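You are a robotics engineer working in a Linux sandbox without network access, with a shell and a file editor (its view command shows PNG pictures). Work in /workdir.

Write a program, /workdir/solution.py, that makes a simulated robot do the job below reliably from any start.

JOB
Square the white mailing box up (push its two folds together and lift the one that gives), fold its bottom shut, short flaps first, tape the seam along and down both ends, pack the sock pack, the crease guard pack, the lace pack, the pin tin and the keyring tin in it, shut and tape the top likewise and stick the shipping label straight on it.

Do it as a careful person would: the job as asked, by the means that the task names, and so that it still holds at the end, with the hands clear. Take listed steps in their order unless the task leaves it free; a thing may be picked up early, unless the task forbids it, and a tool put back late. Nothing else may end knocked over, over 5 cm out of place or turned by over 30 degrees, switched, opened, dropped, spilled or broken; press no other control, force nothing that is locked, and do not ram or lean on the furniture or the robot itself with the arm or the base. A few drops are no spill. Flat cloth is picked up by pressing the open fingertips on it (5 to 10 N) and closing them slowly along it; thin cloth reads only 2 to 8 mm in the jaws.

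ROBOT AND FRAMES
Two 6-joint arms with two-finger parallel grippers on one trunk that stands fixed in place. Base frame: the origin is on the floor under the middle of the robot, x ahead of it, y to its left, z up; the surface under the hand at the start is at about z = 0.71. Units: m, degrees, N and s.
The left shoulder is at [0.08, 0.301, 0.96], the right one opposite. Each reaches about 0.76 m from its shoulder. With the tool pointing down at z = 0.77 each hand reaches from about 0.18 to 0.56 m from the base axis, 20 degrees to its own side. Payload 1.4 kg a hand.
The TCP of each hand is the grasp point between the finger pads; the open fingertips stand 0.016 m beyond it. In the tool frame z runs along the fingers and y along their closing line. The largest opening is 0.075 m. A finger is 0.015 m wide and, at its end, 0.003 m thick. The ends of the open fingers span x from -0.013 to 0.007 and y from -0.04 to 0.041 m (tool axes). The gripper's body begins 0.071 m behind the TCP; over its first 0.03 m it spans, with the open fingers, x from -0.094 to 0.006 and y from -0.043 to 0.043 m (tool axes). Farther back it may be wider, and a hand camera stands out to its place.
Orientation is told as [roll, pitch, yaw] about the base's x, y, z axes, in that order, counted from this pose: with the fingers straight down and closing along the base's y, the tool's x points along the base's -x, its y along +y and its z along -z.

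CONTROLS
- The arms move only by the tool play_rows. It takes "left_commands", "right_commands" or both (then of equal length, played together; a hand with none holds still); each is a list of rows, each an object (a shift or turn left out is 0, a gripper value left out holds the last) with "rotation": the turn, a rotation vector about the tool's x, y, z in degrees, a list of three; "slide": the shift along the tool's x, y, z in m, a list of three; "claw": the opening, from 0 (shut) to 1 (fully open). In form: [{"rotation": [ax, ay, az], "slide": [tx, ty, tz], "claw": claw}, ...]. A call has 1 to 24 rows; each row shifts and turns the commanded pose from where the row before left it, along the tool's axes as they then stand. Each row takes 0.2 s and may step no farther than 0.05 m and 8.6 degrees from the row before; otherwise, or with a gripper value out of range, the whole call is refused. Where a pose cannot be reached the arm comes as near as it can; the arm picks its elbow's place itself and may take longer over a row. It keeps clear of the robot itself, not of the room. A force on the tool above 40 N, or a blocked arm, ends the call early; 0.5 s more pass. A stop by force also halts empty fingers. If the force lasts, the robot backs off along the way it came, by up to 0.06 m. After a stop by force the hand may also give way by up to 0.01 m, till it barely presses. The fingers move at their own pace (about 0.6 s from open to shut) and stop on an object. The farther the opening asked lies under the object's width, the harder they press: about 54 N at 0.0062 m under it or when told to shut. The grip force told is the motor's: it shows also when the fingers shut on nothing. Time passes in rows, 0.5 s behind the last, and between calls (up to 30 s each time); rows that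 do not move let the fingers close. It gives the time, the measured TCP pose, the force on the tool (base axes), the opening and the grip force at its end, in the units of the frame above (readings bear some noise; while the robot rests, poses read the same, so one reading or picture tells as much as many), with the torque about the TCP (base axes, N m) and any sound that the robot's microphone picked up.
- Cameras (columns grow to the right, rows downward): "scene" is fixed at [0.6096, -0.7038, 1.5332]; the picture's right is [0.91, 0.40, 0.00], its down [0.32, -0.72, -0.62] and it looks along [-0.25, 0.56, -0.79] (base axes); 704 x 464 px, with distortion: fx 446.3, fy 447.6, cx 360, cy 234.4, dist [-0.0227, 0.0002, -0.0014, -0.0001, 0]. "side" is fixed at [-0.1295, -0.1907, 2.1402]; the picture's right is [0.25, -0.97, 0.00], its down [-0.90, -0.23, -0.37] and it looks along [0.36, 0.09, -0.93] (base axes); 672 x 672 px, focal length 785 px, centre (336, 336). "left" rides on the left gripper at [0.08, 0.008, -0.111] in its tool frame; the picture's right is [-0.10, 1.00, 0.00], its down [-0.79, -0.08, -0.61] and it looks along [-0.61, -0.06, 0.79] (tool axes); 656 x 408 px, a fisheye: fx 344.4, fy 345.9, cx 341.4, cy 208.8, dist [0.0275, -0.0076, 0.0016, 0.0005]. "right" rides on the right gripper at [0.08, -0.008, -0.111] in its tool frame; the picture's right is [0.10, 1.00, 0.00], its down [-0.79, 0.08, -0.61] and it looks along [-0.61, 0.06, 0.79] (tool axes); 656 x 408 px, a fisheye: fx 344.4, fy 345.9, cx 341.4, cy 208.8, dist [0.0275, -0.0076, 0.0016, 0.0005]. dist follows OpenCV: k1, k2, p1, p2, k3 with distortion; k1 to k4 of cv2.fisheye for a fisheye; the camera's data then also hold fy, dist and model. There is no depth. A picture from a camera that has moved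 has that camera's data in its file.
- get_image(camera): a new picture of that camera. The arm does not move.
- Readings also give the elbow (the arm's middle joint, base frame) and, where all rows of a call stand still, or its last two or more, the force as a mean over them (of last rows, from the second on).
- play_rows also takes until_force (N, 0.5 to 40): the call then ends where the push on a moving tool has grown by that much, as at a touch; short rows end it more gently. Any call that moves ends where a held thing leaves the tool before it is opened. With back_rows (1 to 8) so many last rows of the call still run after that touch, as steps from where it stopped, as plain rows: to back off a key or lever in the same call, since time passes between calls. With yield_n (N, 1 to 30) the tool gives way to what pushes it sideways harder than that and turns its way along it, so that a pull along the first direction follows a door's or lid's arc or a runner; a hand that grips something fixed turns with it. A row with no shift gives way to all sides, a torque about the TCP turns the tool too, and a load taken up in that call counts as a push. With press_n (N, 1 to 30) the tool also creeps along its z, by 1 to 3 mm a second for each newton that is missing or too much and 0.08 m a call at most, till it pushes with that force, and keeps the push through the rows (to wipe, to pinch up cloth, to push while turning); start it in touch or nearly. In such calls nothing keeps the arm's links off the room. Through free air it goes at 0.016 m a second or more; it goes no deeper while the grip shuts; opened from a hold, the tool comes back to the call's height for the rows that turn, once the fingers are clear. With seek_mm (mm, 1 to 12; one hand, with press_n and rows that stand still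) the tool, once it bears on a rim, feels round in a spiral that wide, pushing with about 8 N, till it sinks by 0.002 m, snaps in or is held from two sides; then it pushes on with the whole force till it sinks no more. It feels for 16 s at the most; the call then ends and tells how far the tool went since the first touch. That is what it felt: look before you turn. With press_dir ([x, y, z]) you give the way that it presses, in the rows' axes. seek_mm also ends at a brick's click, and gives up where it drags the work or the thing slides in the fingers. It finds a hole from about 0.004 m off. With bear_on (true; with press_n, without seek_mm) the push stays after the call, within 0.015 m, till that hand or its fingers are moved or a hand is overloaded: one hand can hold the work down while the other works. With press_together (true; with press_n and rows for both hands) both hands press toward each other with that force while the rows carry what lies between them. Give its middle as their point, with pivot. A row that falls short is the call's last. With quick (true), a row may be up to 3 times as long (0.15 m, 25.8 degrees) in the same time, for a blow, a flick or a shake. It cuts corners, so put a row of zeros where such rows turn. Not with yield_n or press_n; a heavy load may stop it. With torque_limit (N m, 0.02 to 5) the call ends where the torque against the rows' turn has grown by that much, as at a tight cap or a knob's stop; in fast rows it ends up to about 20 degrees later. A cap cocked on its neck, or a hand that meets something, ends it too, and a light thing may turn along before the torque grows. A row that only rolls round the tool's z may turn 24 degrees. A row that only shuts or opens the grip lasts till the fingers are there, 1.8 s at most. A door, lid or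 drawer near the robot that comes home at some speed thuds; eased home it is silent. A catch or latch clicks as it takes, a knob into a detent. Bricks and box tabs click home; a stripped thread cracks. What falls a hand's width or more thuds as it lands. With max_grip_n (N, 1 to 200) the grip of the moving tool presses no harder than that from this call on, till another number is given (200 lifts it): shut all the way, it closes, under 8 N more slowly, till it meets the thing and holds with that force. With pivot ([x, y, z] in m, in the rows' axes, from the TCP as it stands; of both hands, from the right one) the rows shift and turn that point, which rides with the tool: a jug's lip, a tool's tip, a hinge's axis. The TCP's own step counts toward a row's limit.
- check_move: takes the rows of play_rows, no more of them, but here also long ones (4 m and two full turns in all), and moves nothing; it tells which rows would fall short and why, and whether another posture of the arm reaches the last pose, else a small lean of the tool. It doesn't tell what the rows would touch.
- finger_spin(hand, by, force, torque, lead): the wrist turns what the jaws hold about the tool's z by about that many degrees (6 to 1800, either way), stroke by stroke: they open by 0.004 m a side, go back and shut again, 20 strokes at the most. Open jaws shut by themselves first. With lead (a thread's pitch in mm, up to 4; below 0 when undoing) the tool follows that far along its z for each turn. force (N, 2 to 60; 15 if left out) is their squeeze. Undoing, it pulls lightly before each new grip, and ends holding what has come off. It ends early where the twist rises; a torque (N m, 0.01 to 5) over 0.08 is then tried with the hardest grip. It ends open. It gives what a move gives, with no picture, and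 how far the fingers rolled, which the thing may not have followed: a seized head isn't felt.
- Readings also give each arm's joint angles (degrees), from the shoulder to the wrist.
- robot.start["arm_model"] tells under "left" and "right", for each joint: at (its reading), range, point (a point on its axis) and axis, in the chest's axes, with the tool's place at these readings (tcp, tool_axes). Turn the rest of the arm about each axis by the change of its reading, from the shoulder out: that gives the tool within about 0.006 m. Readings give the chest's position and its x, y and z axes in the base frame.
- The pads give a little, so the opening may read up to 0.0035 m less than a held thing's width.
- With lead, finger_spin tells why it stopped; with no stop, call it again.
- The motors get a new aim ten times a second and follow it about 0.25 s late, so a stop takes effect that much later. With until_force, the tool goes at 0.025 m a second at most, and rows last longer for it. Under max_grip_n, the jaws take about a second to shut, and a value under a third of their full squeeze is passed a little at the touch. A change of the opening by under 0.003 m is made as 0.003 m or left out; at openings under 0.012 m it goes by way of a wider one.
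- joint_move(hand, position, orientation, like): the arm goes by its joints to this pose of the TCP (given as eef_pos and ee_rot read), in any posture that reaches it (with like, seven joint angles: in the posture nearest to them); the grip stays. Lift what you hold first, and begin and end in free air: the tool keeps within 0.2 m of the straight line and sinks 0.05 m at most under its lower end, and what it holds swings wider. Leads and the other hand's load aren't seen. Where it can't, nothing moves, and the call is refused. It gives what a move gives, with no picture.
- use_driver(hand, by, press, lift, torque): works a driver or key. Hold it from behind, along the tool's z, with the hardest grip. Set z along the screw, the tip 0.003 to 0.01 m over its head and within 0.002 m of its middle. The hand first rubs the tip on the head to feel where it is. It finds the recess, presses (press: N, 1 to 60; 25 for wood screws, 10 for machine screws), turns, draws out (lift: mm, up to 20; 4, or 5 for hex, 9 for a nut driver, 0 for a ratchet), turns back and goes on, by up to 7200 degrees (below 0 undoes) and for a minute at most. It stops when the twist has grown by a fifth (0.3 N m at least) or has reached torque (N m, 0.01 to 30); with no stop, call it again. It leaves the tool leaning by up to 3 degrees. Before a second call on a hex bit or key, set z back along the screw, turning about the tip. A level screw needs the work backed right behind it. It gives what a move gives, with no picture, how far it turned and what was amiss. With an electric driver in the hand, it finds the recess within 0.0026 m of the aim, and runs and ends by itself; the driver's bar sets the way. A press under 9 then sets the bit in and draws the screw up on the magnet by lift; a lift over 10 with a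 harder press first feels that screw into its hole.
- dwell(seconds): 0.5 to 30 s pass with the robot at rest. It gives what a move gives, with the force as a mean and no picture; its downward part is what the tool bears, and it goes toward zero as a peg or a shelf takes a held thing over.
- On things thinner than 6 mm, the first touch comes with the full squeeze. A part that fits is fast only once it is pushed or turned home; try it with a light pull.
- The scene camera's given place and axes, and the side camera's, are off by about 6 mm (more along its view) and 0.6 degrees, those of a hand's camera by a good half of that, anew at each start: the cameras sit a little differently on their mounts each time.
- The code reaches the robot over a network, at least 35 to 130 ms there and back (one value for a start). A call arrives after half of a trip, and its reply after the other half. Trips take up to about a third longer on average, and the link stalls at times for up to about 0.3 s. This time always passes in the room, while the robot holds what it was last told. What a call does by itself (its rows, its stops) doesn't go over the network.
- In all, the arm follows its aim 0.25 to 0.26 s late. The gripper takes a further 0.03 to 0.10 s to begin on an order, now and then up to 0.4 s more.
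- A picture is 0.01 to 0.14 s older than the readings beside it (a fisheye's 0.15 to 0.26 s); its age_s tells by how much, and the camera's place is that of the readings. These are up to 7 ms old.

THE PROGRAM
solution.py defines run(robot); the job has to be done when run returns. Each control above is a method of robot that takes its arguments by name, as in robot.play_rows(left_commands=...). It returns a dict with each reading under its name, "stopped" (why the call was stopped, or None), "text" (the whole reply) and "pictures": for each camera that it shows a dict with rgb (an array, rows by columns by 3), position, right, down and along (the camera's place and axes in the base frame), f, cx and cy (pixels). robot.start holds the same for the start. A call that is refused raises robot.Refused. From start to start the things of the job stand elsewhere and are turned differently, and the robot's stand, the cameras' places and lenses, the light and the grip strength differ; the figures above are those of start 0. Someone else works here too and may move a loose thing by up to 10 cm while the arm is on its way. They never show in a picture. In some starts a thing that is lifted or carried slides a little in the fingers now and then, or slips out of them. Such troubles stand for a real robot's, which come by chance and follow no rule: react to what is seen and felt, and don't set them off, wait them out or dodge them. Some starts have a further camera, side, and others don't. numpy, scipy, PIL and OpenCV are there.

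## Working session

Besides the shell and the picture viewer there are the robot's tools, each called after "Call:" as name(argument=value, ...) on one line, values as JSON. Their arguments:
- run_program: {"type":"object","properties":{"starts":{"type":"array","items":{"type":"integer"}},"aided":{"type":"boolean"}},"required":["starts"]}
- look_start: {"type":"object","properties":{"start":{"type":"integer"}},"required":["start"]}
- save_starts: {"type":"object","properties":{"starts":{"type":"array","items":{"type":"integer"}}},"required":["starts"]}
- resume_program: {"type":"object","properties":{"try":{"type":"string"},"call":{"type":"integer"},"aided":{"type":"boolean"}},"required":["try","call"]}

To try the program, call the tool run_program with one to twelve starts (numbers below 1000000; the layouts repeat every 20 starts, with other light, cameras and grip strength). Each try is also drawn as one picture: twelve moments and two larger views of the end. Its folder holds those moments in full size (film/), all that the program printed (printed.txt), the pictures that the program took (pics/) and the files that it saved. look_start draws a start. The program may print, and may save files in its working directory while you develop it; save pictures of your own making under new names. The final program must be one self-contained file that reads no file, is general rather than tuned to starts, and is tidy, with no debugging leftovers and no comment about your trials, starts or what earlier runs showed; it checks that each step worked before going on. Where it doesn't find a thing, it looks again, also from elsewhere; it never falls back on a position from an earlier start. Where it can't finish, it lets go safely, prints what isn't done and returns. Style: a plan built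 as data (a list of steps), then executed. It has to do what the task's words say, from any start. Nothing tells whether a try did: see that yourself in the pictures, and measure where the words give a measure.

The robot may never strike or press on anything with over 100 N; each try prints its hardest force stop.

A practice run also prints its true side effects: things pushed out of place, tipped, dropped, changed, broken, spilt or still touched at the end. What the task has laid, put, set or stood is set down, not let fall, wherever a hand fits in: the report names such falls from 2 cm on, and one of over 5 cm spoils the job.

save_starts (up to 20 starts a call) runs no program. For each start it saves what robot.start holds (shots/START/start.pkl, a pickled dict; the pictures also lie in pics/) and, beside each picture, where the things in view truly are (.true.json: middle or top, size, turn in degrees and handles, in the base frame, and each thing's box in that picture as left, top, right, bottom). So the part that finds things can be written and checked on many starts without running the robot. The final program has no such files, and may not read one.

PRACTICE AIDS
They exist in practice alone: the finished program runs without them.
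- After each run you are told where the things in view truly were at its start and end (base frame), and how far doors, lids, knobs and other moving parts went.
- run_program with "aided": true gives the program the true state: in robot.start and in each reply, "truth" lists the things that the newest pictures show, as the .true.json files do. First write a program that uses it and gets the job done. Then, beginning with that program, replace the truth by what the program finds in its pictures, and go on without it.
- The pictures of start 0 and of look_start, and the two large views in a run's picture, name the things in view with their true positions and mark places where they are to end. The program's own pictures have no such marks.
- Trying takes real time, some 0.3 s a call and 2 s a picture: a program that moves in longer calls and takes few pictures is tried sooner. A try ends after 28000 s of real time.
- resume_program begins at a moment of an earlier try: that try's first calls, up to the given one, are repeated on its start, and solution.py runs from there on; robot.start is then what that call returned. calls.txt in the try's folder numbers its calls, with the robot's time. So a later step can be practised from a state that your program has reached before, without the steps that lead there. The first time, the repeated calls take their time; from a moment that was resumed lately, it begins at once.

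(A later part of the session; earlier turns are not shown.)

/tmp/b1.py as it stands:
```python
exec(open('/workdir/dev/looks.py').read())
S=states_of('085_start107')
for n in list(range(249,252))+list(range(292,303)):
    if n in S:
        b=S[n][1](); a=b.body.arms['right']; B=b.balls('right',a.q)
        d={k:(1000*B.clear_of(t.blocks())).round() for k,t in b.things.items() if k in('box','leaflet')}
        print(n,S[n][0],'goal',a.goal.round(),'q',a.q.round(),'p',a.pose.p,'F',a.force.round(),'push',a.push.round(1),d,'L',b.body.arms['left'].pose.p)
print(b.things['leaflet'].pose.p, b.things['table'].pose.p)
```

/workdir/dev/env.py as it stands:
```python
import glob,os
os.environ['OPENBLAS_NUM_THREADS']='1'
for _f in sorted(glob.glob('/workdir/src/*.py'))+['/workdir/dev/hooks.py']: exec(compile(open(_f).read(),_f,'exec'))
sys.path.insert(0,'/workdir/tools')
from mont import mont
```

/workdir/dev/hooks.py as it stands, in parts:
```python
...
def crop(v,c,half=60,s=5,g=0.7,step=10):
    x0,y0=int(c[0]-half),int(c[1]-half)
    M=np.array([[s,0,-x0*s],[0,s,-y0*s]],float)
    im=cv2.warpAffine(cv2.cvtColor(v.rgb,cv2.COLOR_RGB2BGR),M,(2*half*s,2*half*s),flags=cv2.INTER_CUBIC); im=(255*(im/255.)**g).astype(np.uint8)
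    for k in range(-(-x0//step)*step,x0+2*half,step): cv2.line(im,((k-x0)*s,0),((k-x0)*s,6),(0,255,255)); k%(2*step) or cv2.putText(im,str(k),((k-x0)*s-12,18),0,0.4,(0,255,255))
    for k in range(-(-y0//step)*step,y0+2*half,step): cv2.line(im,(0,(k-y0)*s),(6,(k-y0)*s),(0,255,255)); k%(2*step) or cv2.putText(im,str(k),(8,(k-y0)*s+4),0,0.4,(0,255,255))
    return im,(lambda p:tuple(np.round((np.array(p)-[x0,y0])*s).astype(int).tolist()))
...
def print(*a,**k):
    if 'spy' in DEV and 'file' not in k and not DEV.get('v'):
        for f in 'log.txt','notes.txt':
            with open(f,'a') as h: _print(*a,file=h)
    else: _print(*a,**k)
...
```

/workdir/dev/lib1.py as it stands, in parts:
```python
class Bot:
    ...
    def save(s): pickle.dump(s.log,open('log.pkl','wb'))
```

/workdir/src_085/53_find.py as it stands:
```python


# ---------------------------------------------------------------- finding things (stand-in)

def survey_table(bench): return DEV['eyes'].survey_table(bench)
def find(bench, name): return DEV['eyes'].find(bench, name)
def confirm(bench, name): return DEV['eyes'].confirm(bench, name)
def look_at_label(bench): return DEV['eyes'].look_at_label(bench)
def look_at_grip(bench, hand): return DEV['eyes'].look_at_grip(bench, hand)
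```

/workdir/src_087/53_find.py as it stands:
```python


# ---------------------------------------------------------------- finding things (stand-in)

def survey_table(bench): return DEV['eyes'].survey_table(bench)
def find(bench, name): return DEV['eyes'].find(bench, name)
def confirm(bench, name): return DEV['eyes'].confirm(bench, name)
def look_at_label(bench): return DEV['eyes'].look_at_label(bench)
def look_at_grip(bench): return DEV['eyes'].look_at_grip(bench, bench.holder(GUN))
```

```bash
cd /workdir; head -57 runs/092_start212/notes.txt | cut -c1-200 | grep -v "viewpoint\|^    " | head -30; cat runs/092_start212/calls.txt | sed -n '90,104p' | cut -c1-200; ls runs/092_start212 runs/092_start212/film; cat dev/b1.py; cat dev/hooks.py | head -120
```

```text
== MARK find_the_things_on_the_table#0 call 0 time 0.0 cpu 0
33 locate -346 604
33 stock box 676.9 2223
33 locate 291 663
33 stock leaflet 742.6 2193
33 locate -114 368
33 stock prize board 414.3 1361
33 locate -17 153 54
33 stock sock pack 432 1015
33 locate 55 107 57
33 stock crease guard pack 303.6 813.2
33 locate -4 42 54
33 stock lace pack 155 366.1
33 locate -7 170
33 stock pin tin 479.4 1048
33 locate 4 89
33 stock keyring tin 253 561.9
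33 locate 178 559
33 stock work board 626.7 1805
33 locate -451 1025
33 stock tape gun 1145 2849
33 locate -51 528
33 stock label feeder 592.2 1322
33 survey
33 {'box': 'err -4 0 1 -0.5 cor -0 fl 0,0,0,0', 'prize board': 'err -1 1 0 -0.5', 'sock pack': 'err -1 1 0 -0.5', 'crease guard pack': 'err -0 2 0 -0.4', 'lace pack': 'err -4 1 0 3.9', 'pin tin': 'err
== MARK draw_the_flat_box_to_the_work_spot#0 call 33 time 55.0 cpu 43
37 locate 55 33
37 confirm #1 box shift 1 55/185 belief err -4 0 -0 -0.4 cor -0 fl 0,0,0,0
40 insist [ 0.225 -0.847 -0.   ] [ 3.89  -0.094 -0.   ]
41 insist [ 0.226 -0.855 -0.   ] [ 3.654 -0.169 -0.   ]
90 193.5 s play_rows
91 196.9 s play_rows
92 197.8 s play_rows
93 197.9 s get_image
94 197.9 s get_image
95 199.6 s play_rows
96 200.7 s play_rows
97 202.0 s play_rows
98 203.6 s play_rows
99 208.0 s play_rows
100 212.5 s play_rows
101 214.1 s play_rows
102 215.3 s play_rows
103 216.3 s play_rows
104 223.6 s play_rows
runs/092_start212:
calls.txt
film
film.png
log.txt
looks.log
notes.txt
pics
printed.txt
solution.py

runs/092_start212/film:
00_0s.png
01_17s.png
02_43s.png
03_89s.png
04_101s.png
05_120s.png
06_137s.png
07_173s.png
08_208s.png
09_238s.png
10_267s.png
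11_292s.png
exec(open('/workdir/dev/looks.py').read())
S=states_of(sys.argv[1])
for c in map(int,sys.argv[2:]):
    print('---',c)
    for n in range(c-1,c+3):
        if n not in S: continue
        b=S[n][1](); 
        for h in HANDS:
            a=b.body.arms[h]; B=b.balls(h,a.q); d=distances(b.obstacles(),B.centres)-B.radii; k=d.argmin()
            if h=='right' or n==c: print(n,h[0],'goal',a.goal.round(),'q',a.q.round(),'F',a.force.round(),'tcp',a.pose.p.round(3),'clear %.0f ball %d'%(d[k]*1000,k),B.centres[k].round(2),'apart %.0f'%(1000*B.apart_from(b.balls(OTHER[h]))),b.loads[h] and b.loads[h].name)

# ================= DEV ONLY
import os,sys,pickle,time,glob,json,traceback
np.set_printoptions(precision=3,suppress=True,linewidth=200)
_G=globals()
class _P(pickle.Pickler):
    def persistent_id(s,o):
        if isinstance(o,type) and _G.get(o.__name__) is o and o.__module__==_P.__module__: return o.__name__
        if type(o) is np.ndarray and o.nbytes>60000:
            import zlib; f='/workdir/state/blobs/%x_%d.npy'%(zlib.crc32(o.tobytes()),o.nbytes)
            if not os.path.exists(f): np.save(f,o)
            return f
class _U(pickle.Unpickler):
    def persistent_load(s,n): return np.load(n) if n[0]=='/' else _G[n]
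def pdump(o,f):
    with open(f,'wb') as h: _P(h).dump(o)
def pload(f):
    with open(f,'rb') as h: return _U(h).load()
class Spy:
    def __init__(s,robot):
        s.r=robot; s.start=robot.start; s.Refused=robot.Refused; s.last=robot.start; s.truth={}; s.n=0; s.note(robot.start); s.body=None; s.extra={}
        s.log='/workdir/state/%d_%d.log'%(time.time(),os.getpid())
    def __reduce__(s): return (dict,())
    def note(s,r):
        for t in r.get('truth') or []: s.truth[t['name'].replace('white mailing ','')]=dict(t,when=r.get('time',s.last['time'] if hasattr(s,'last') else 0))
    def __getattr__(s,name):
        f=getattr(s.r,name)
        def g(**kw):
            r=f(**kw); s.note(r); s.n+=1
            if 'time' in r:
                s.last=r
                if s.body is not None: s.dump()
            ex={k:v for k,v in r.items() if not(k.endswith(('_eef_pos','_ee_rot','_ft_force','_ft_torque','_width','_grip_force','_joint angles','_elbow','_mean force')) or k in('stopped','text','time','truth','pictures','chest position','chest axes','taken') or 'allow a turn' in k or (k,str(v))==('heard','rip') or k in('stops so far','head pan, tilt'))}
            if ex or r.get('stopped'): print('  !!',s.n,r.get('time'),name,ex,r.get('stopped'))
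            return r
        return g
    def dump(s):
        import io
        b=io.BytesIO(); _P(b).dump((s.body,s.extra)); r=s.last
        with open(s.log,'ab') as h: pickle.dump((np.r_[r['left_eef_pos'],r['right_eef_pos']],r['time'],s.n,b.getvalue()),h)
def load_state(spy):
    import io
    best=None; here=np.r_[spy.start['left_eef_pos'],spy.start['right_eef_pos']]
    for f in sorted(glob.glob('/workdir/state/*.log'))[::-1][:60]:
        with open(f,'rb') as h:
            while True:
                try: p,t,n,b=pickle.load(h)
                except Exception: break
                d=np.abs(p-here).max()+abs(t-spy.start['time'])*1e-3
                if best is None or d<=best[0]-(0 if best[3]==f else 1e-9): best=(d,n,b,f)
        if best and best[0]<3e-4: break
    if best is None or best[0]>0.008: body,extra,n=pload(glob.glob('/workdir/state/*_t64.pkl')[0])[0],{},41; assert abs(spy.start['time']-64)<1,best and best[0]
    else: body,extra=_U(io.BytesIO(best[2])).load(); n=best[1]
    body.sounds=[]; body.robot=spy; spy.n=n; spy.body=body; spy.extra=extra
    for a in body.arms.values(): a.read(spy.start)
    print('== RESUMED',n); return body,extra
def crop(v,c,half=60,s=5,g=0.7,step=10):
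    x0,y0=int(c[0]-half),int(c[1]-half)
    M=np.array([[s,0,-x0*s],[0,s,-y0*s]],float)
    im=cv2.warpAffine(cv2.cvtColor(v.rgb,cv2.COLOR_RGB2BGR),M,(2*half*s,2*half*s),flags=cv2.INTER_CUBIC); im=(255*(im/255.)**g).astype(np.uint8)
    for k in range(-(-x0//step)*step,x0+2*half,step): cv2.line(im,((k-x0)*s,0),((k-x0)*s,6),(0,255,255)); k%(2*step) or cv2.putText(im,str(k),((k-x0)*s-12,18),0,0.4,(0,255,255))
    for k in range(-(-y0//step)*step,y0+2*half,step): cv2.line(im,(0,(k-y0)*s),(6,(k-y0)*s),(0,255,255)); k%(2*step) or cv2.putText(im,str(k),(8,(k-y0)*s+4),0,0.4,(0,255,255))
    return im,(lambda p:tuple(np.round((np.array(p)-[x0,y0])*s).astype(int).tolist()))
def tri(obs):
    A=np.zeros((3,3));b=np.zeros(3)
    for v,px in obs:
        r=v.pose.R@v.bearings(np.array(px,float)); P=np.eye(3)-np.outer(r,r); A+=P; b+=P@v.pose.p
    p=np.linalg.solve(A,b); return p,[np.linalg.norm(v.project(p)-px).round(1) for v,px in obs]
SIDES={'left':(1,0),'right':(-1,0),'front':(0,-1),'back':(0,1)}
def truth_box(T,guess=None,say=True):
    T={k:t for k,t in T.items()}; obs=[]; box=Box(Pose())
    for n in sorted((n for n in ('box right wall','box left wall','box back wall') if n in T),key=lambda n:T[n].get('when',0)): box.corner=T[n]['now'] if 'back' in n else 180-T[n]['now']
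    if guess is not None: box.flaps=dict(guess.flaps)
    for n,sd in SIDES.items():
        k='box' if n=='front' else f'box {n} wall'
        if k in T: obs.append((box.wall(sd)[0](CARD/2*Y),T[k]['centre'],T[k].get('when',0)))
        for e,en in ((-1,'bottom'),(1,'top')):
            k=f'box {n} {en} flap'
            if k in T: box.flaps[sd,e]=T[k]['now']; obs.append((box.flap(sd,e)((0,0,FLAP/2)),T[k]['centre'],T[k].get('when',0)))
    newest=max(o[2] for o in obs); obs=[o for o in obs if o[2]>newest-1.5]; assert len(obs)>2
    a,b=(np.array(v) for v in list(zip(*obs))[:2]); r,rs=Rotation.align_vectors(b-b.mean(0),a-a.mean(0)); R=r.as_matrix()
    box.pose=Pose(b.mean(0)-R@a.mean(0),R)
    if say: print('   box',box.pose.p,'u',R[:,0].round(2),'w',R[:,2].round(2),'yaw %.1f corner %.1f'%(heading(R[:,0]),box.corner),'fit mm %.1f/%d'%(np.abs(box.pose(a)-b).max()*1000,len(a)),*[e+':'+','.join('%.0f'%box.flaps[sd,k] for sd in SIDES.values()) for e,k in(('B',-1),('T',1))])
    return box

DEV={}
_print=print
def print(*a,**k):
    if 'spy' in DEV and 'file' not in k and not DEV.get('v'):
        for f in 'log.txt','notes.txt':
            with open(f,'a') as h: _print(*a,file=h)
    else: _print(*a,**k)
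def fmt(a):
    if isinstance(a,(float,np.floating)): return '%.4g'%a
    return str(a)
def note(*a,look=0,cams=('scene',),verbose=0):
    if 'spy' in DEV: print(DEV['spy'].n,*map(fmt,a),file=open('notes.txt','a'))
    if 'spy' not in DEV or verbose>DEV.get('v',0) or a[0] in('posture','clamp','packing') and a[-1]>0: return
    print('   ',*map(fmt,a),flush=True)
    if look: glance(DEV['bench'])
def contacts(tag): pass
def begin(bench,aim):
    DEV['aim']=aim
    if 'spy' in DEV: mark(bench.body,aim.replace(' ','_')+'#%d'%bench.attempt)
def mark(body,tag): body.robot.dump(); print('== MARK',tag,'call',body.robot.n,'time',body.robot.last['time'],'cpu %.0f'%time.process_time(),flush=True)
def true_thing(name,T,belief=None):
    """what the truth says, in the program's terms"""
    flat=lambda t,turn_by:Pose(t['centre'],rz(t['yaw']+turn_by))
    if name=='box':
        b=truth_box(T,say=False); sx=np.sign(b.pose.R[1,0]); sz=belief.top_end if belief else 1; sy=sx*sz
        o=Box(b.pose@Pose(R=np.diag([sx,sy,sz])),90+sz*(b.corner-90)); o.top_end=sz; names={v:k for k,v in SIDES.items()}
        for (side,end) in o.flaps:
            k=((int(sx*side[0]),int(sy*side[1])),int(sz*end))
            o.flaps[side,end]=b.flaps[k] if 'box %s %s flap'%(names[k[0]],'top' if k[1]>0 else 'bottom') in T or not belief else belief.flaps[side,end]
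        return o.upright()
    if name==GUN: return GUN_SHAPE.at(flat(T['red tape gun'],0)@Pose((.0366,.0099,0)))
    if name==FEEDER: return FEEDER_SHAPE.at(flat(T['shipping label'],90) if 'shipping label' in T and abs(T['shipping label']['centre'][2]-.791)<.003 else flat(T['label feeder'],90)@Pose((-.026,0,.038)))
    if name in GOODS:
        return Item(GOODS[name],60<T[name].get('tilt',0)<120 and not GOODS[name].round).at(flat(T[name],0))
    if name in BOARDS:
```

```bash
cd /workdir; cat src/54_shapes.py src/53_find.py
```

```text
def board(length, width):
    return Thing([Block(Pose(), (length, width, BOARD))], [outline(length, width) + BOARD / 2 * Z], brown=patch(length, width, 8) + BOARD / 2 * Z)


SHEET = Pose(R=ry(-58)) @ Pose(0.15 * X)
LEAFLET_SHAPE = Thing([Block(SHEET @ Pose(-0.05 * Z), (0.3, 0.42, 0.1))], [SHEET(outline(0.3, 0.42))], 10, pale=SHEET(patch(0.3, 0.42, 8)))
TABLE_SHAPE = Thing([block_between((0, -1, -0.1), (1, 1, 0))])


# ---------------------------------------------------------------- finding things


def reach(x=0.0, y=0.0, z=0.0, turn_x=0.0, turn_y=0.0, turn_z=0.0, corner=0.0):
    return vec(x, y, z, turn_x, turn_y, turn_z, corner)


def refine(sights, thing, blocks, within, frame=None):
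    thing = fit(sights, thing, blocks, MEDIUM, np.minimum(within, reach(0.02, 0.02, 0.015, 6, 6, 8, 10)), frame)
    return fit(sights, thing, blocks, FINE, np.minimum(within, reach(0.006, 0.006, 0.006, 2, 2, 2, 3)), frame, 100)


class Finding(NamedTuple):
    """A thing as some pictures show it, its score, the weight of all that is in view of it, and the doubt (0 to 1) that its place raises."""
    thing: Thing
    score: float
    weight: float
    doubt: float = 1.0

    @property
    def sure(self):
        return self.weight > 20 and self.score > np.interp(self.doubt, (0.5, 1), self.thing.least_quality) * self.weight


def judge(sights, thing, blocks, doubt=1.0):
    return Finding(thing, *Match(sights, thing, blocks, FINE).verdict(), doubt)


def locate(sights, guesses, blocks, distance):
    """The best of some guesses, each fitted where it is and within a distance. The first guess and small shifts are favoured."""
    found, merits = [], []
    for rank, guess in enumerate(guesses):
        within = reach(distance, distance, turn_z=guess.turning, corner=12 * isinstance(guess, Box))
        rough = fit(sights, guess, blocks, COARSE, within, count=int(100 + 2500 * distance))
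        starts = [rough, rough.at(rough.pose @ Pose(R=rz(90)))] if isinstance(guess, Item) and not guess.round else [rough]
        nearer = [fit(sights, start, blocks, COARSE, np.minimum(within, reach(0.04, 0.04, turn_z=20, corner=10)), count=80) for start in starts]
        for thing in (refine(sights, start, blocks, within) for start in (guess, *nearer)):
            doubt = min(np.linalg.norm(thing.pose.p - guesses[0].pose.p) / 0.03, 1)
            found.append(judge(sights, thing, blocks, doubt))
            merits.append((found[-1].score - 6 * doubt) * (1 - 0.1 * doubt - 0.1 * (rank > 0) - 0.02 * rank) * thing.likelihood(blocks))
    note('locate', *(round(one) for one in merits), verbose=1) #DEV
    return found[np.argmax(merits)]


def take_stock(sights):
    """All things, each searched for on its side of the table or round its board; after a poor match, quarter by quarter."""
    things = {}

    def seek(name, shape, pose, distance):
        found = locate(sights, [shape.at(pose)], [], distance)
        if found.score < 0.24 * found.weight:
            note('quarters', name, *found[1:3], verbose=1) #DEV
            quarters = [shape.at(pose.shifted(offset)) for offset in patch(2 * distance, 2 * distance, 2)]
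            found = max(found, locate(sights, quarters, [], distance / 2), key=lambda finding: finding.score)
        note('stock', name, *found[1:3], verbose=1) #DEV
        if not found.sure:
            raise Failed(f'the {name} is not to be seen')
        things[name] = found.thing
        return vec(*found.thing.pose.p[:2], TABLE + BOARD)

    seek('box', Box(Pose(), FLAT), lying(0.38, -0.05, 90), 0.22)
    seek('leaflet', LEAFLET_SHAPE, Pose((0.56, 0, TABLE)), 0.22)
    middle = seek(BOARDS[0], board(0.25, 0.3), Pose((0.4, 0.33, TABLE + BOARD / 2)), 0.2)
    for name, goods in GOODS.items():
        seek(name, Item(goods), Pose(middle + goods.size[2] / 2 * Z), 0.12)
    middle = seek(BOARDS[1], board(0.29, 0.35), Pose((0.42, -0.45, TABLE + BOARD / 2)), 0.2)
    seek(GUN, GUN_SHAPE, Pose(middle + 0.029 * Z), 0.17)
    seek(FEEDER, FEEDER_SHAPE, Pose(middle + 0.075 * Z), 0.17)
    edge = np.median([things[name].points()[:, 0].min() for name in ('box', *BOARDS)]) - 0.03
    return {**things, 'table': TABLE_SHAPE.at(Pose((edge, 0, TABLE)))}


def survey_table(bench):
    sights = [Sight(view) for view in survey(bench.body)]
    bench.things = take_stock(sights)
    survey_note(bench, sights) #DEV
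    bench.homes = {name: thing.pose for name, thing in bench.things.items()}


def shares(sights, points, normals, blocks, picture):
    """For each group of points on a face, the highest mean that any sight's `picture` has there; -1 if none has them well in view."""
    best = np.full(len(points), -1.0)
    for sight in sights:
        pixels = sight.view.project(points)
        seen = (sample(sight.view.free, pixels) > 0.9) & sight.shows(points.reshape(-1, 3), blocks).reshape(points.shape[:2])
        mean = np.sum(sample(picture(sight), pixels) * seen, axis=1) / np.maximum(seen.sum(axis=1), 1)
        facing = dot(unit(sight.view.pose.p - points[:, 0]), normals)
        best = np.maximum(best, np.where((seen.mean(axis=1) > 0.6) & (facing > 0.25), mean, -1))
    return best


def tape_along(sights, box, blocks):
    """How much tape shows at the places of SEAM, which runs on down both ends."""
    spots = triple(np.clip(SEAM, -END, END)[:, None], np.linspace(-0.01, 0.01, 5), DECK - np.maximum(np.abs(SEAM[:, None]) - END, 0))
    normals = np.where(np.abs(SEAM[:, None]) < END, Z, times(np.sign(SEAM), box.pose.axis(0)))
    return shares(sights, box.pose(spots * 1.02), normals, blocks + box.blocks(), lambda sight: sight.tint('orange'))


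def fit_flaps(sights, box, blocks):
    """The box with the angles of its upper flaps. A hidden flap stays as it is thought to be."""
    for side in LONG_SIDES + SHORT_SIDES:
        thought = best = box.flaps[side, 1]
        for shrink, angles in (MEDIUM, lambda: np.r_[thought, -24:103:6]), (FINE, lambda: best + np.arange(-4, 5, 2)):
            best = max(angles(), key=lambda angle: Match(sights, box.folded([side], angle), blocks, shrink).verdict()[0] - 0.12 * abs(angle - thought))
        box = box.folded([side], float(best))
    return box


def read_box(sights, found, blocks):
    """The box with its flaps, which are shut if tape lies on the seam, and then its place once more."""
    box = found.thing
    if box.pose.R[2, 2] > 0.7:
        shut = box.folded(SHORT_SIDES + LONG_SIDES, 90.0)
        taped = box.flaps[FAR, 1] > 40 and np.sum(tape_along(sights, shut, blocks)[np.abs(SEAM) < END] > 0.7) > 8
        box = shut if taped else fit_flaps(sights, box, blocks)
    return judge(sights, refine(sights, box, blocks, reach(0.008, 0.008, 0.004 * (len(sights) > 1), turn_z=3, corner=4)), blocks, found.doubt)


def look_into_box(bench, shift=0):
    return look_over(bench, bench.box.pose(patch(LENGTH, WIDTH) - 0.03 * Z), {'left': (160 - shift, 90 - abs(shift) / 2)})


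def look_toward(bench, name, shift):
    """Pictures of a thing's supposed place, from the usual directions or from some degrees beside them."""
    thing = bench.things[name]
    if name == 'box':
        azimuth, elevations = (112, (32, 38)) if thing.is_shut() else (125, (40, 58))
        directions = {hand: (SIDE[hand] * (azimuth + shift), above + shift / 2) for hand, above in zip(HANDS, elevations) if not bench.loads[hand]}
        return look_over(bench, thing.points(), directions)
    if name in GOODS and is_packed(name, bench):
        return look_into_box(bench, shift)
    hand = 'left' if thing.pose.p[1] > (-0.12 if name in GOODS else 0.12) else 'right'
    return look_over(bench, thing.points(), {hand: (SIDE[hand] * (165 - shift), 66)})


def overview(bench):
    """Pictures of the whole table, as far as the hands can take them."""
    sights, table = [], bench.things['table'].pose
    for hand, y in ('right', -0.45), ('right', -0.1), ('left', 0.35), ('left', 0.05):
        with suppress(Failed):
            bench.retire([OTHER[hand]])
            sights += look_over(bench, table(patch(0.36, 0.36) + (0.16, y, 0)), {hand: (160 * SIDE[hand], 75)})
    with suppress(Failed):
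        sights += look_into_box(bench)
    return sights + glance(bench, ['scene'])


def find(bench, name, tipped=False):
    """Look at a thing where it is thought to be; failing that, search the table and look from another side. Gives the last pictures."""
    for shift in 0, 20, -20:
        thought, blocks, found = bench.things[name], bench.obstacles(name), None
        guesses = thought.tippings() if tipped else thought.guesses()
        with suppress(Failed):
            sights = look_toward(bench, name, shift)
            found = locate(sights, guesses, blocks, 0.11)
            found = read_box(sights, found, blocks) if name == 'box' else found
            found_note(bench, name, sights, found) #DEV
        if found and found.sure:
            bench.things[name] = found.thing
            if thought.pose.gap(found.thing.pose)[0] < 0.06 or shift < 0:
                return sights
        elif shift >= 0:
            seeds = [guess.at(Pose((0.38, y, guess.pose.p[2]), guess.pose.R)) for guess in guesses for y in (0, 0.38, -0.38)]
            sights = overview(bench)
            found = locate(sights, seeds, blocks, 0.24)
            found_note(bench, name, sights, found, 'wide') #DEV
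            bench.things[name] = found.thing if found.sure else thought
    raise Failed(f'the {name} is not to be found')


def confirm(bench, name):
    """With the hands at the ready, make sure that a thing is still in its place."""
    bench.body.stay(HANDS, rest=1)
    sights, thought, blocks = glance(bench), bench.things[name], bench.obstacles(name)
    found = locate(sights, [thought], blocks, 0.11)
    shift = np.linalg.norm(found.thing.pose.p - thought.pose.p)
    twist = abs(wrap(heading(found.thing.pose.axis(0)) - heading(thought.pose.axis(0)), 180))
    confirm_note(bench, name, sights, found) #DEV
    if found.sure and max(shift / 0.01, twist / 5) > 1 + bench.attempt / 3:
        bench.things[name] = found.thing
        raise Failed(f'the {name} has been moved')
    if not found.sure and found.weight > 60 and bench.attempt == 0:
        raise Failed(f'the {name} is not where it was')


def look_at_grip(bench):
    """See with both cameras how the gun has slid and turned between the pads. The other hand looks about along the line in which they close."""
    hand = bench.holder(GUN)
    bench.keep_hold(hand)
    load, other, blocks, tool = bench.loads[hand], OTHER[hand], bench.obstacles(), bench.body.pose(hand)
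    gun, side = GUN_SHAPE.at(tool @ load.grip.inverse()), vec(-0.3, SIDE[other], 0.5)
    line = tool.axis(1) * np.sign(tool.axis(1) @ (side + Z / 2))
    for share, within in (0.6, reach(0.025, z=0.025, turn_y=30)), (1.2, reach(0.04, z=0.04, turn_y=70)):
        with suppress(Failed):
            way = line + share * side
            direction = heading(way), angle_of(np.hypot(*way[:2]), way[2])
            sights = look_over(bench, gun.pose(patch(0.24, 0.1) - 0.04 * X), {other: direction}, GUN) + glance(bench, [hand], GUN)
            starts = gun, fit(sights, gun, blocks, COARSE, within, tool, count=300)
            found = max((judge(sights, refine(sights, start, blocks, within, tool), blocks, 0.5) for start in starts), key=lambda finding: finding.score)
            grip_note(bench, hand, sights, gun, found) #DEV
            if found.sure:
                return bench.load(hand, load._replace(grip=found.thing.pose.inverse() @ bench.body.pose(hand)))


def look_at_box(bench, tipped=False):
    """Find the box and the bare stretches of its upper seam. A hidden place stays as it is thought to be."""
    sights = find(bench, 'box', tipped)
    box = bench.box
    if box.pose.R[2, 2] > 0.7 and box.is_shut():
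        tape = tape_along(sights, box, bench.obstacles('box'))
        note('tape', ''.join('?' if t < 0 else str(int(t * 9.9)) for t in tape[::-1])) #DEV
        bench.box = box.with_bare(np.where(tape < 0, box.bare, np.convolve((0 <= tape) & (tape < 0.4), np.ones(3), 'same') == 3))


def look_at_gun(bench):
    if not bench.holder(GUN):
        find(bench, GUN)


def look_at_item(name, bench):
    if bench.holder(name):
        put_item_back(bench)
    find(bench, name)


def look_at_feeder(bench):
    """The label is not in the hand if the feeder still shows it."""
    spots = bench.things[FEEDER].pose(patch(0.06, 0.05) + 0.015 * X)
    pale = shares(glance(bench), spots[None], Z, [], lambda sight: sight.tint('pale'))[0]
    note('feeder', pale) #DEV
    if pale > 0.5:
        bench.load('right', None)


def look_at_label(bench):
    """The label is on the box if its print shows there."""
    if not bench.holder('label'):
        sights = find(bench, 'box')
        spots = (bench.box.pose @ LABEL_PLACE)(patch(LABEL_LENGTH, 0.04, 40) - 0.008 * Y + 0.002 * Z)
        ink = shares(sights, spots[None], Z, [], lambda sight: np.float32(cv2.morphologyEx(sight.rgb[..., 0], cv2.MORPH_BLACKHAT, np.ones((7, 7))) > 0.15))[0]
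        note('print', ink) #DEV
        bench.labelled = ink > 0.03
```

```bash
cd /workdir; python3 - <<'E'
from PIL import Image
ims=[Image.open('runs/092_start212/film/'+n) for n in ('07_173s.png','08_208s.png','09_238s.png')]
print(ims[0].size)
w,h=ims[0].size
c=[im.crop((int(w*.25),int(h*.15),int(w*.75),int(h*.8))) for im in ims]
o=Image.new('RGB',(sum(i.width for i in c),c[0].height)); x=0
for i in c: o.paste(i,(x,0)); x+=i.width
o.save('/tmp/a.png')
E
sed -n '57,58p' runs/092_start212/notes.txt >/dev/null; sed -n '30,57p' runs/092_start212/notes.txt | cut -c1-200; grep -n "survey" -A1 runs/092_start212/notes.txt | cut -c1-700
```

```text
(640, 400)
40 insist [ 0.225 -0.847 -0.   ] [ 3.89  -0.094 -0.   ]
41 insist [ 0.226 -0.855 -0.   ] [ 3.654 -0.169 -0.   ]
42 insist [-0.037 -1.107 -0.   ] [ 3.765 -0.117 -0.   ]
46 viewpoint left [ -15.68    0.09    0.01 -158.16   31.37  -13.23] 2.862
46 viewpoint right [  0.83   0.06   0.   -27.18 -16.29 -13.25] 2.935
50 locate 194 199 31 153 38 54 0 17
50 find #2 box 0.307 0.034 0.715 yaw 89.5 cor 178 top [ 1. -0.  0.] 0,0,0,0 0,0,0,0 q 0.33 w 583 err -4 2 -2 -0.1 cor -0 fl -0,0,-0,0
    find #2 box 0.307 0.034 0.715 yaw 89.5 cor 178 top [ 1. -0.  0.] 0,0,0,0 0,0,0,0 q 0.33 w 583 err -4 2 -2 -0.1 cor -0 fl -0,0,-0,0
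== MARK square_the_box_up#0 call 50 time 107.5 cpu 47
54 locate 71 75
54 confirm #3 box shift 3 76/234 belief err -4 2 -2 -0.1 cor -0 fl -0,0,-0,0
58 touch 0.001121 -0.0002627
    touch 0.001121 -0.0002627
61 height -6.523e-05
65 press 11 -0.0005556 11.6 -6.4
    press 11 -0.0005556 11.6 -6.4
66 press 14 0.0004197 12.5 -9.6
    press 14 0.0004197 12.5 -9.6
67 press 17 0.006147 16.3 -12
    press 17 0.006147 16.3 -12
81 bent [-2.09  20.294 -6.881] [ 2.734 -3.822  2.022] [ 0.1  1.1 10.1]
    bent [-2.09  20.294 -6.881] [ 2.734 -3.822  2.022] [ 0.1  1.1 10.1]
85 viewpoint left [  -0.82    3.9     0.01 -154.74   22.62  -11.23] 2.876
85 viewpoint right [  0.08  -0.08   0.   -17.65 -17.1  -12.13] 2.952
89 locate 144 146 -6 45 -17 44 21 96
89 find #4 box 0.314 0.127 0.799 yaw 91.8 cor 86 top [1. 0. 0.] 0,0,0,0 0,0,0,0 q 0.35 w 430 err -1 3 1 -0.2 cor -0 fl -0,0,-0,0
    find #4 box 0.314 0.127 0.799 yaw 91.8 cor 86 top [1. 0. 0.] 0,0,0,0 0,0,0,0 q 0.35 w 430 err -1 3 1 -0.2 cor -0 fl -0,0,-0,0
== MARK turn_the_box_bottom_up#0 call 89 time 182.0 cpu 50
24:33 survey
25:    survey
26-33 {'box': 'err -4 0 1 -0.5 cor -0 fl 0,0,0,0', 'prize board': 'err -1 1 0 -0.5', 'sock pack': 'err -1 1 0 -0.5', 'crease guard pack': 'err -0 2 0 -0.4', 'lace pack': 'err -4 1 0 3.9', 'pin tin': 'err -2 1 0 0.0', 'keyring tin': 'err -1 1 0 0.0', 'work board': 'err -6 4 0 0.0', 'tape gun': 'err -4 3 0 -1.2', 'label feeder': 'err -5 4 -0 0.2'}
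```

View /tmp/a.png

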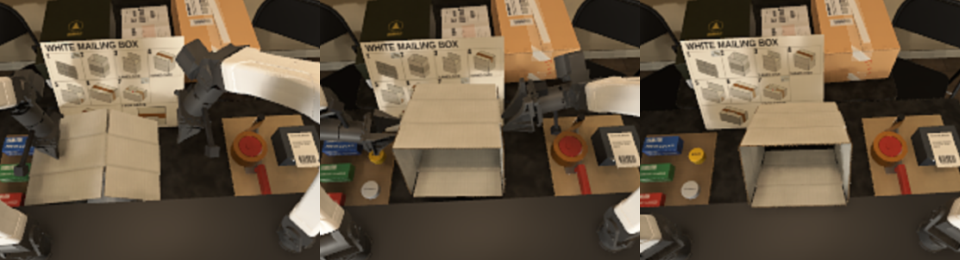

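```bash
cd /workdir; sed -n '120,200p' dev/hooks.py; cat dev/looks.py | head -50; ls state | tail -15
```

```text
    if name in BOARDS:
        t=T['prize board' if name==BOARDS[0] else 'tan work board']; return board(*t['size'][:2]).at(flat(t,0))
    foot=flat(T['mailing box leaflet'],90)@Pose((-.103,0,-.133))
    if name=='leaflet': return LEAFLET_SHAPE.at(foot)
    return TABLE_SHAPE.at(Pose((foot.p[0]-.34,0,TABLE)))
ALL=lambda:('box',GUN,FEEDER,*GOODS,*BOARDS,'leaflet','table')
def brief(name,t):
    s='%s %.3f %.3f %.3f yaw %.1f'%(name,*t.pose.p,heading(t.pose.axis(0)))
    if name=='box': s+=' cor %.0f top %s '%(t.corner,t.top.round(1))+' '.join(','.join('%.0f'%t.flaps[sd,e] for sd in SHORT_SIDES+LONG_SIDES) for e in(1,-1))
    return s
def record(kind,name,bench,sights,true,found=None):
    meta=[{k:v for k,v in vars(w.view).items() if k not in('rgb','free')} for w in sights]; DEV['looks']=DEV.get('looks',-1)+1
    with open('looks.log','ab') as h: _P(h).dump(dict(kind=kind,name=name,aim=DEV.get('aim'),views=meta,things=dict(bench.things),loads=dict(bench.loads),arms=bench.body.arms,true=true,found=found,T=dict(DEV['spy'].truth),time=DEV['spy'].last['time'],hold=bench.gun_hold))
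def seen(name,belief,T=None):
    try: return true_thing(name,T or DEV['spy'].truth,belief)
    except Exception as e: return None
def error(name,t,true):
    if true is None: return ''
    d=(t.pose.p-true.pose.p)*1000; yaw=0 if getattr(t,'round',0) else wrap(heading(t.pose.axis(0))-heading(true.pose.axis(0)),360 if name in(GUN,FEEDER) else 180)
    s='err %.0f %.0f %.0f %.1f'%(*d,yaw); bad=np.linalg.norm(d)>8 or abs(yaw)>4
    if name=='box':
        fl=np.array([t.flaps[sd,1]-true.flaps[sd,1] for sd in SHORT_SIDES+LONG_SIDES]); s+=' cor %.0f fl %s'%(t.corner-true.corner,','.join('%.0f'%f for f in fl)); bad|=np.abs(fl).max()>10 or abs(t.corner-true.corner)>4 or t.top@true.top<.9
    return s+' BAD'*bool(bad)
def survey_note(bench,sights):
    if 'spy' not in DEV: return
    true={n:seen(n,None) for n in ALL()}; record('survey',None,bench,sights,true)
    e={n:error(n,t,true[n]) for n,t in bench.things.items() if n not in('table','leaflet')}; note('survey',*[n+' '+x for n,x in e.items() if 'BAD' in x]); note(str(e),verbose=1)
def found_note(bench,name,sights,found,kind='find'):
    if 'spy' not in DEV: return
    true=seen(name,found.thing); record(kind,name,bench,sights,true,found.thing)
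    note(kind,'#%d'%DEV['looks'],brief(name,found.thing),'q %.2f w %.0f'%(found.score/max(found.weight,1),found.weight),error(name,found.thing,true))
def confirm_note(bench,name,sights,found):
    if 'spy' not in DEV: return
    true=seen(name,bench.things[name]); record('confirm',name,bench,sights,true,found.thing); gap=np.linalg.norm(found.thing.pose.p-bench.things[name].pose.p)*1000
    e=error(name,bench.things[name],true); note('confirm','#%d'%DEV['looks'],name,'shift %.0f'%gap,'%.0f/%.0f'%found[1:3],'belief',e,verbose='BAD' not in e and gap<8)
def true_gun(T,gun):
    t=T.get('red tape gun')
    if t and 'handles' in t:
        c,h=gun.inverse()(np.array([t['centre'],t['handles'][0]])); return (c-(-.0366,-.0099,0))*1000,-angle_of(c[0]-h[0],c[2]-h[2]),angle_of(c[0]-h[0],c[1]-h[1])-angle_of(.0934,.0171)
def grip_note(bench,hand,sights,gun,found):
    if 'spy' not in DEV: return
    T=DEV['spy'].truth; record('grip',hand,bench,sights,None,found.thing); a,b=true_gun(T,gun.pose),true_gun(T,found.thing.pose); f=lambda x:'%.0f %.0f %.0f p %.1f s %.1f'%(*x[0],*x[1:]) if x else ''
    note('grip','#%d'%DEV['looks'],hand,bench.gun_hold,'q %.2f w %.0f'%(found.score/max(found.weight,1),found.weight),'moved %.0f mm %.0f deg'%tuple(np.array(gun.pose.gap(found.thing.pose))*(1000,1)),'| was',f(a),'| left',f(b),'y %.2f'%unit(bench.body.pose(hand).inverse()(sights[0].view.pose.p)-bench.body.pose(hand).inverse()(gun.pose.p))[1])
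_look=Body.look
def _counted(s,name):
    v=_look(s,name); v.index=DEV['pics']=DEV.get('pics',-1)+1; v.state={h:(a.goal.copy(),a.width) for h,a in s.arms.items()}; return v
Body.look=_counted
def play_plan(robot,first=None,last=None):
    spy=Spy(robot); aims=[st.aim for st in PLAN]; index=lambda t:next(i for i,a in enumerate(aims) if t in a)
    if robot.start['time']>0.5: body,extra=load_state(spy); bench=extra['bench']; i0=index(first) if first else extra['step']
    else: body=spy.body=Body(spy); bench=spy.extra['bench']=Bench(body); i0=0
    DEV.update(spy=spy,bench=bench,aim='')
    for i in range(i0,index(last)+1 if last else len(PLAN)):
        spy.extra['step']=i
        try: achieve(bench,PLAN[i])
        except Failed as e: _print('STOPPED',e); mark(body,'stopped'); return
    if not last: clear_hands(bench)
    t=spy.truth.get('shipping label')
    if t and bench.labelled: b=true_thing('box',spy.truth,bench.box); note('label',((b.pose.inverse()(t['centre'])-DECK*Z)*1000).round(),wrap(t['yaw']-heading(b.pose.axis(0))+90,180),t['tilt'])
    mark(body,'end'); print('.\n'*0,end='')
def offline(run_dir,call):
    import io
    t=float([l for l in open(run_dir+'/calls.txt') if l.split()[0]==str(call)][0].split()[1])
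    for f in sorted(glob.glob('/workdir/state/*.log'))[::-1]:
        with open(f,'rb') as h:
            while True:
                try: p,tt,n,b=pickle.load(h)
                except Exception: break
                if abs(n-call)<90 and abs(tt-t)<0.051: return _U(io.BytesIO(b)).load()[1]['bench']
exec(open('/workdir/dev/env.py').read())
def renew(n,t):
    if n=='box':
        if not hasattr(t,'bare'): t.bare=np.zeros(len(SEAM),bool)
        return t
    if n in GOODS: return Item(GOODS[n],abs(t.size[1]-GOODS[n].size[1])>1e-4).at(t.pose)
    if n in BOARDS: return board(*2*t.parts[0].half[:2]).at(t.pose)
    return {GUN:GUN_SHAPE,FEEDER:FEEDER_SHAPE,'leaflet':LEAFLET_SHAPE,'table':TABLE_SHAPE}[n].at(t.pose)
def bench_of(L):
    body=Body.__new__(Body); body.arms=L['arms']; b=Bench(body); b.things=dict(L['things']); b.loads=dict(L['loads']); return b
def read_looks(run):
    d=glob.glob('/workdir/runs/%s*'%run)[0]; files=[f for f in sorted(glob.glob(d+'/pics/*.png'),key=lambda f:int(os.path.basename(f).split('_')[0])) if not os.path.basename(f).startswith('000_')]; out=[]
    with open(d+'/looks.log','rb') as h:
        while True:
            try: L=_U(h).load()
            except EOFError: break
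            vs=[]
            for m in L['views']:
                v=View.__new__(View); v.__dict__.update(m); v.focal,v.centre,v.dist=map(np.float32,(v.focal,v.centre,v.dist)); v.file=files[v.index]; assert v.name in v.file,(v.name,v.file); vs.append(v)
            L['views']=vs; out.append(L); L['things']={n:renew(n,t) for n,t in L['things'].items()}
            if L['kind']=='survey': L['true']={n:renew(n,t) for n,t in L['true'].items() if t}
            elif L['kind'] in('find','confirm','wide') and L['true']: L['true']=renew(L['name'],L['true'])
    return out
def pics(L):
    for v in L['views']:
        v.rgb=cv2.cvtColor(cv2.imread(v.file),cv2.COLOR_BGR2RGB); v.free=np.ones(v.rgb.shape[:2],np.float32)
        if v.name in HANDS: v.mask_gripper(L['arms'][v.name].mount,v.state[v.name][1])
    return L['views']
def states_of(run):
    import io
    d=glob.glob('/workdir/runs/%s*'%run)[0]; times={round(float(l.split()[1]),1) for l in open(d+'/calls.txt') if l.split()[0].isdigit()}; best=None
    def records(f,keep):
        rec=[]
        with open(f,'rb') as h:
            while True:
                try: r=pickle.load(h); rec.append(r if keep else r[:3])
                except Exception: break
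        return rec
    for f in sorted(glob.glob('/workdir/state/*.log'))[::-1][:int(os.environ.get("LOGS",14))]:
        rec=records(f,0); sc=sum(round(r[1],1) in times for r in rec)-3*sum(round(r[1],1) not in times for r in rec)
        if best is None or sc>best[0]: best=(sc,f)
    return {r[2]:(r[1],(lambda b:lambda:_U(io.BytesIO(b)).load()[1]['bench'])(r[3])) for r in records(best[1],1)}
def tape_trace(S,a,z):
    for n in range(a,z+1):
        if n in S:
            b=S[n][1](); arm=b.body.arms['left']; r=b.body.arms['right']; ins=b.box.pose.inverse(); f=lambda p:((ins(p)-DECK*Z)*1000).round().astype(int)
            g=(ins@arm.pose@TAPING_GRIP.inverse()); lead=angle_of(-g.R[2,0],-g.R[0,0])
            print(n,'aim',f(arm.target(arm.contact)),'at',f(arm.pose(arm.contact)),'lead %.0f'%lead,'push',(ins.R@arm.push).round(1),'F',(ins.R@arm.force).round(),'w%.1f'%(arm.width*1000),'R',(ins.R@r.miss*1000).round().astype(int),b.body.heard[:22] if b.body.heard!='None' else '')
def sights_of(L,scene=False):
    b=bench_of(L); out=[]
1798803094_16497.log
1798810435_18079.log
1798810471_18097.log
1798810472_18111.log
1798830583_4329.log
1798830584_4339.log
1798830584_4345.log
1798830585_4353.log
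1798830609_4369.log
1798830610_4366.log
1798830610_4381.log
1798830610_4385.log
1798830632_4393.log
1798830634_4401.log
blobs
```

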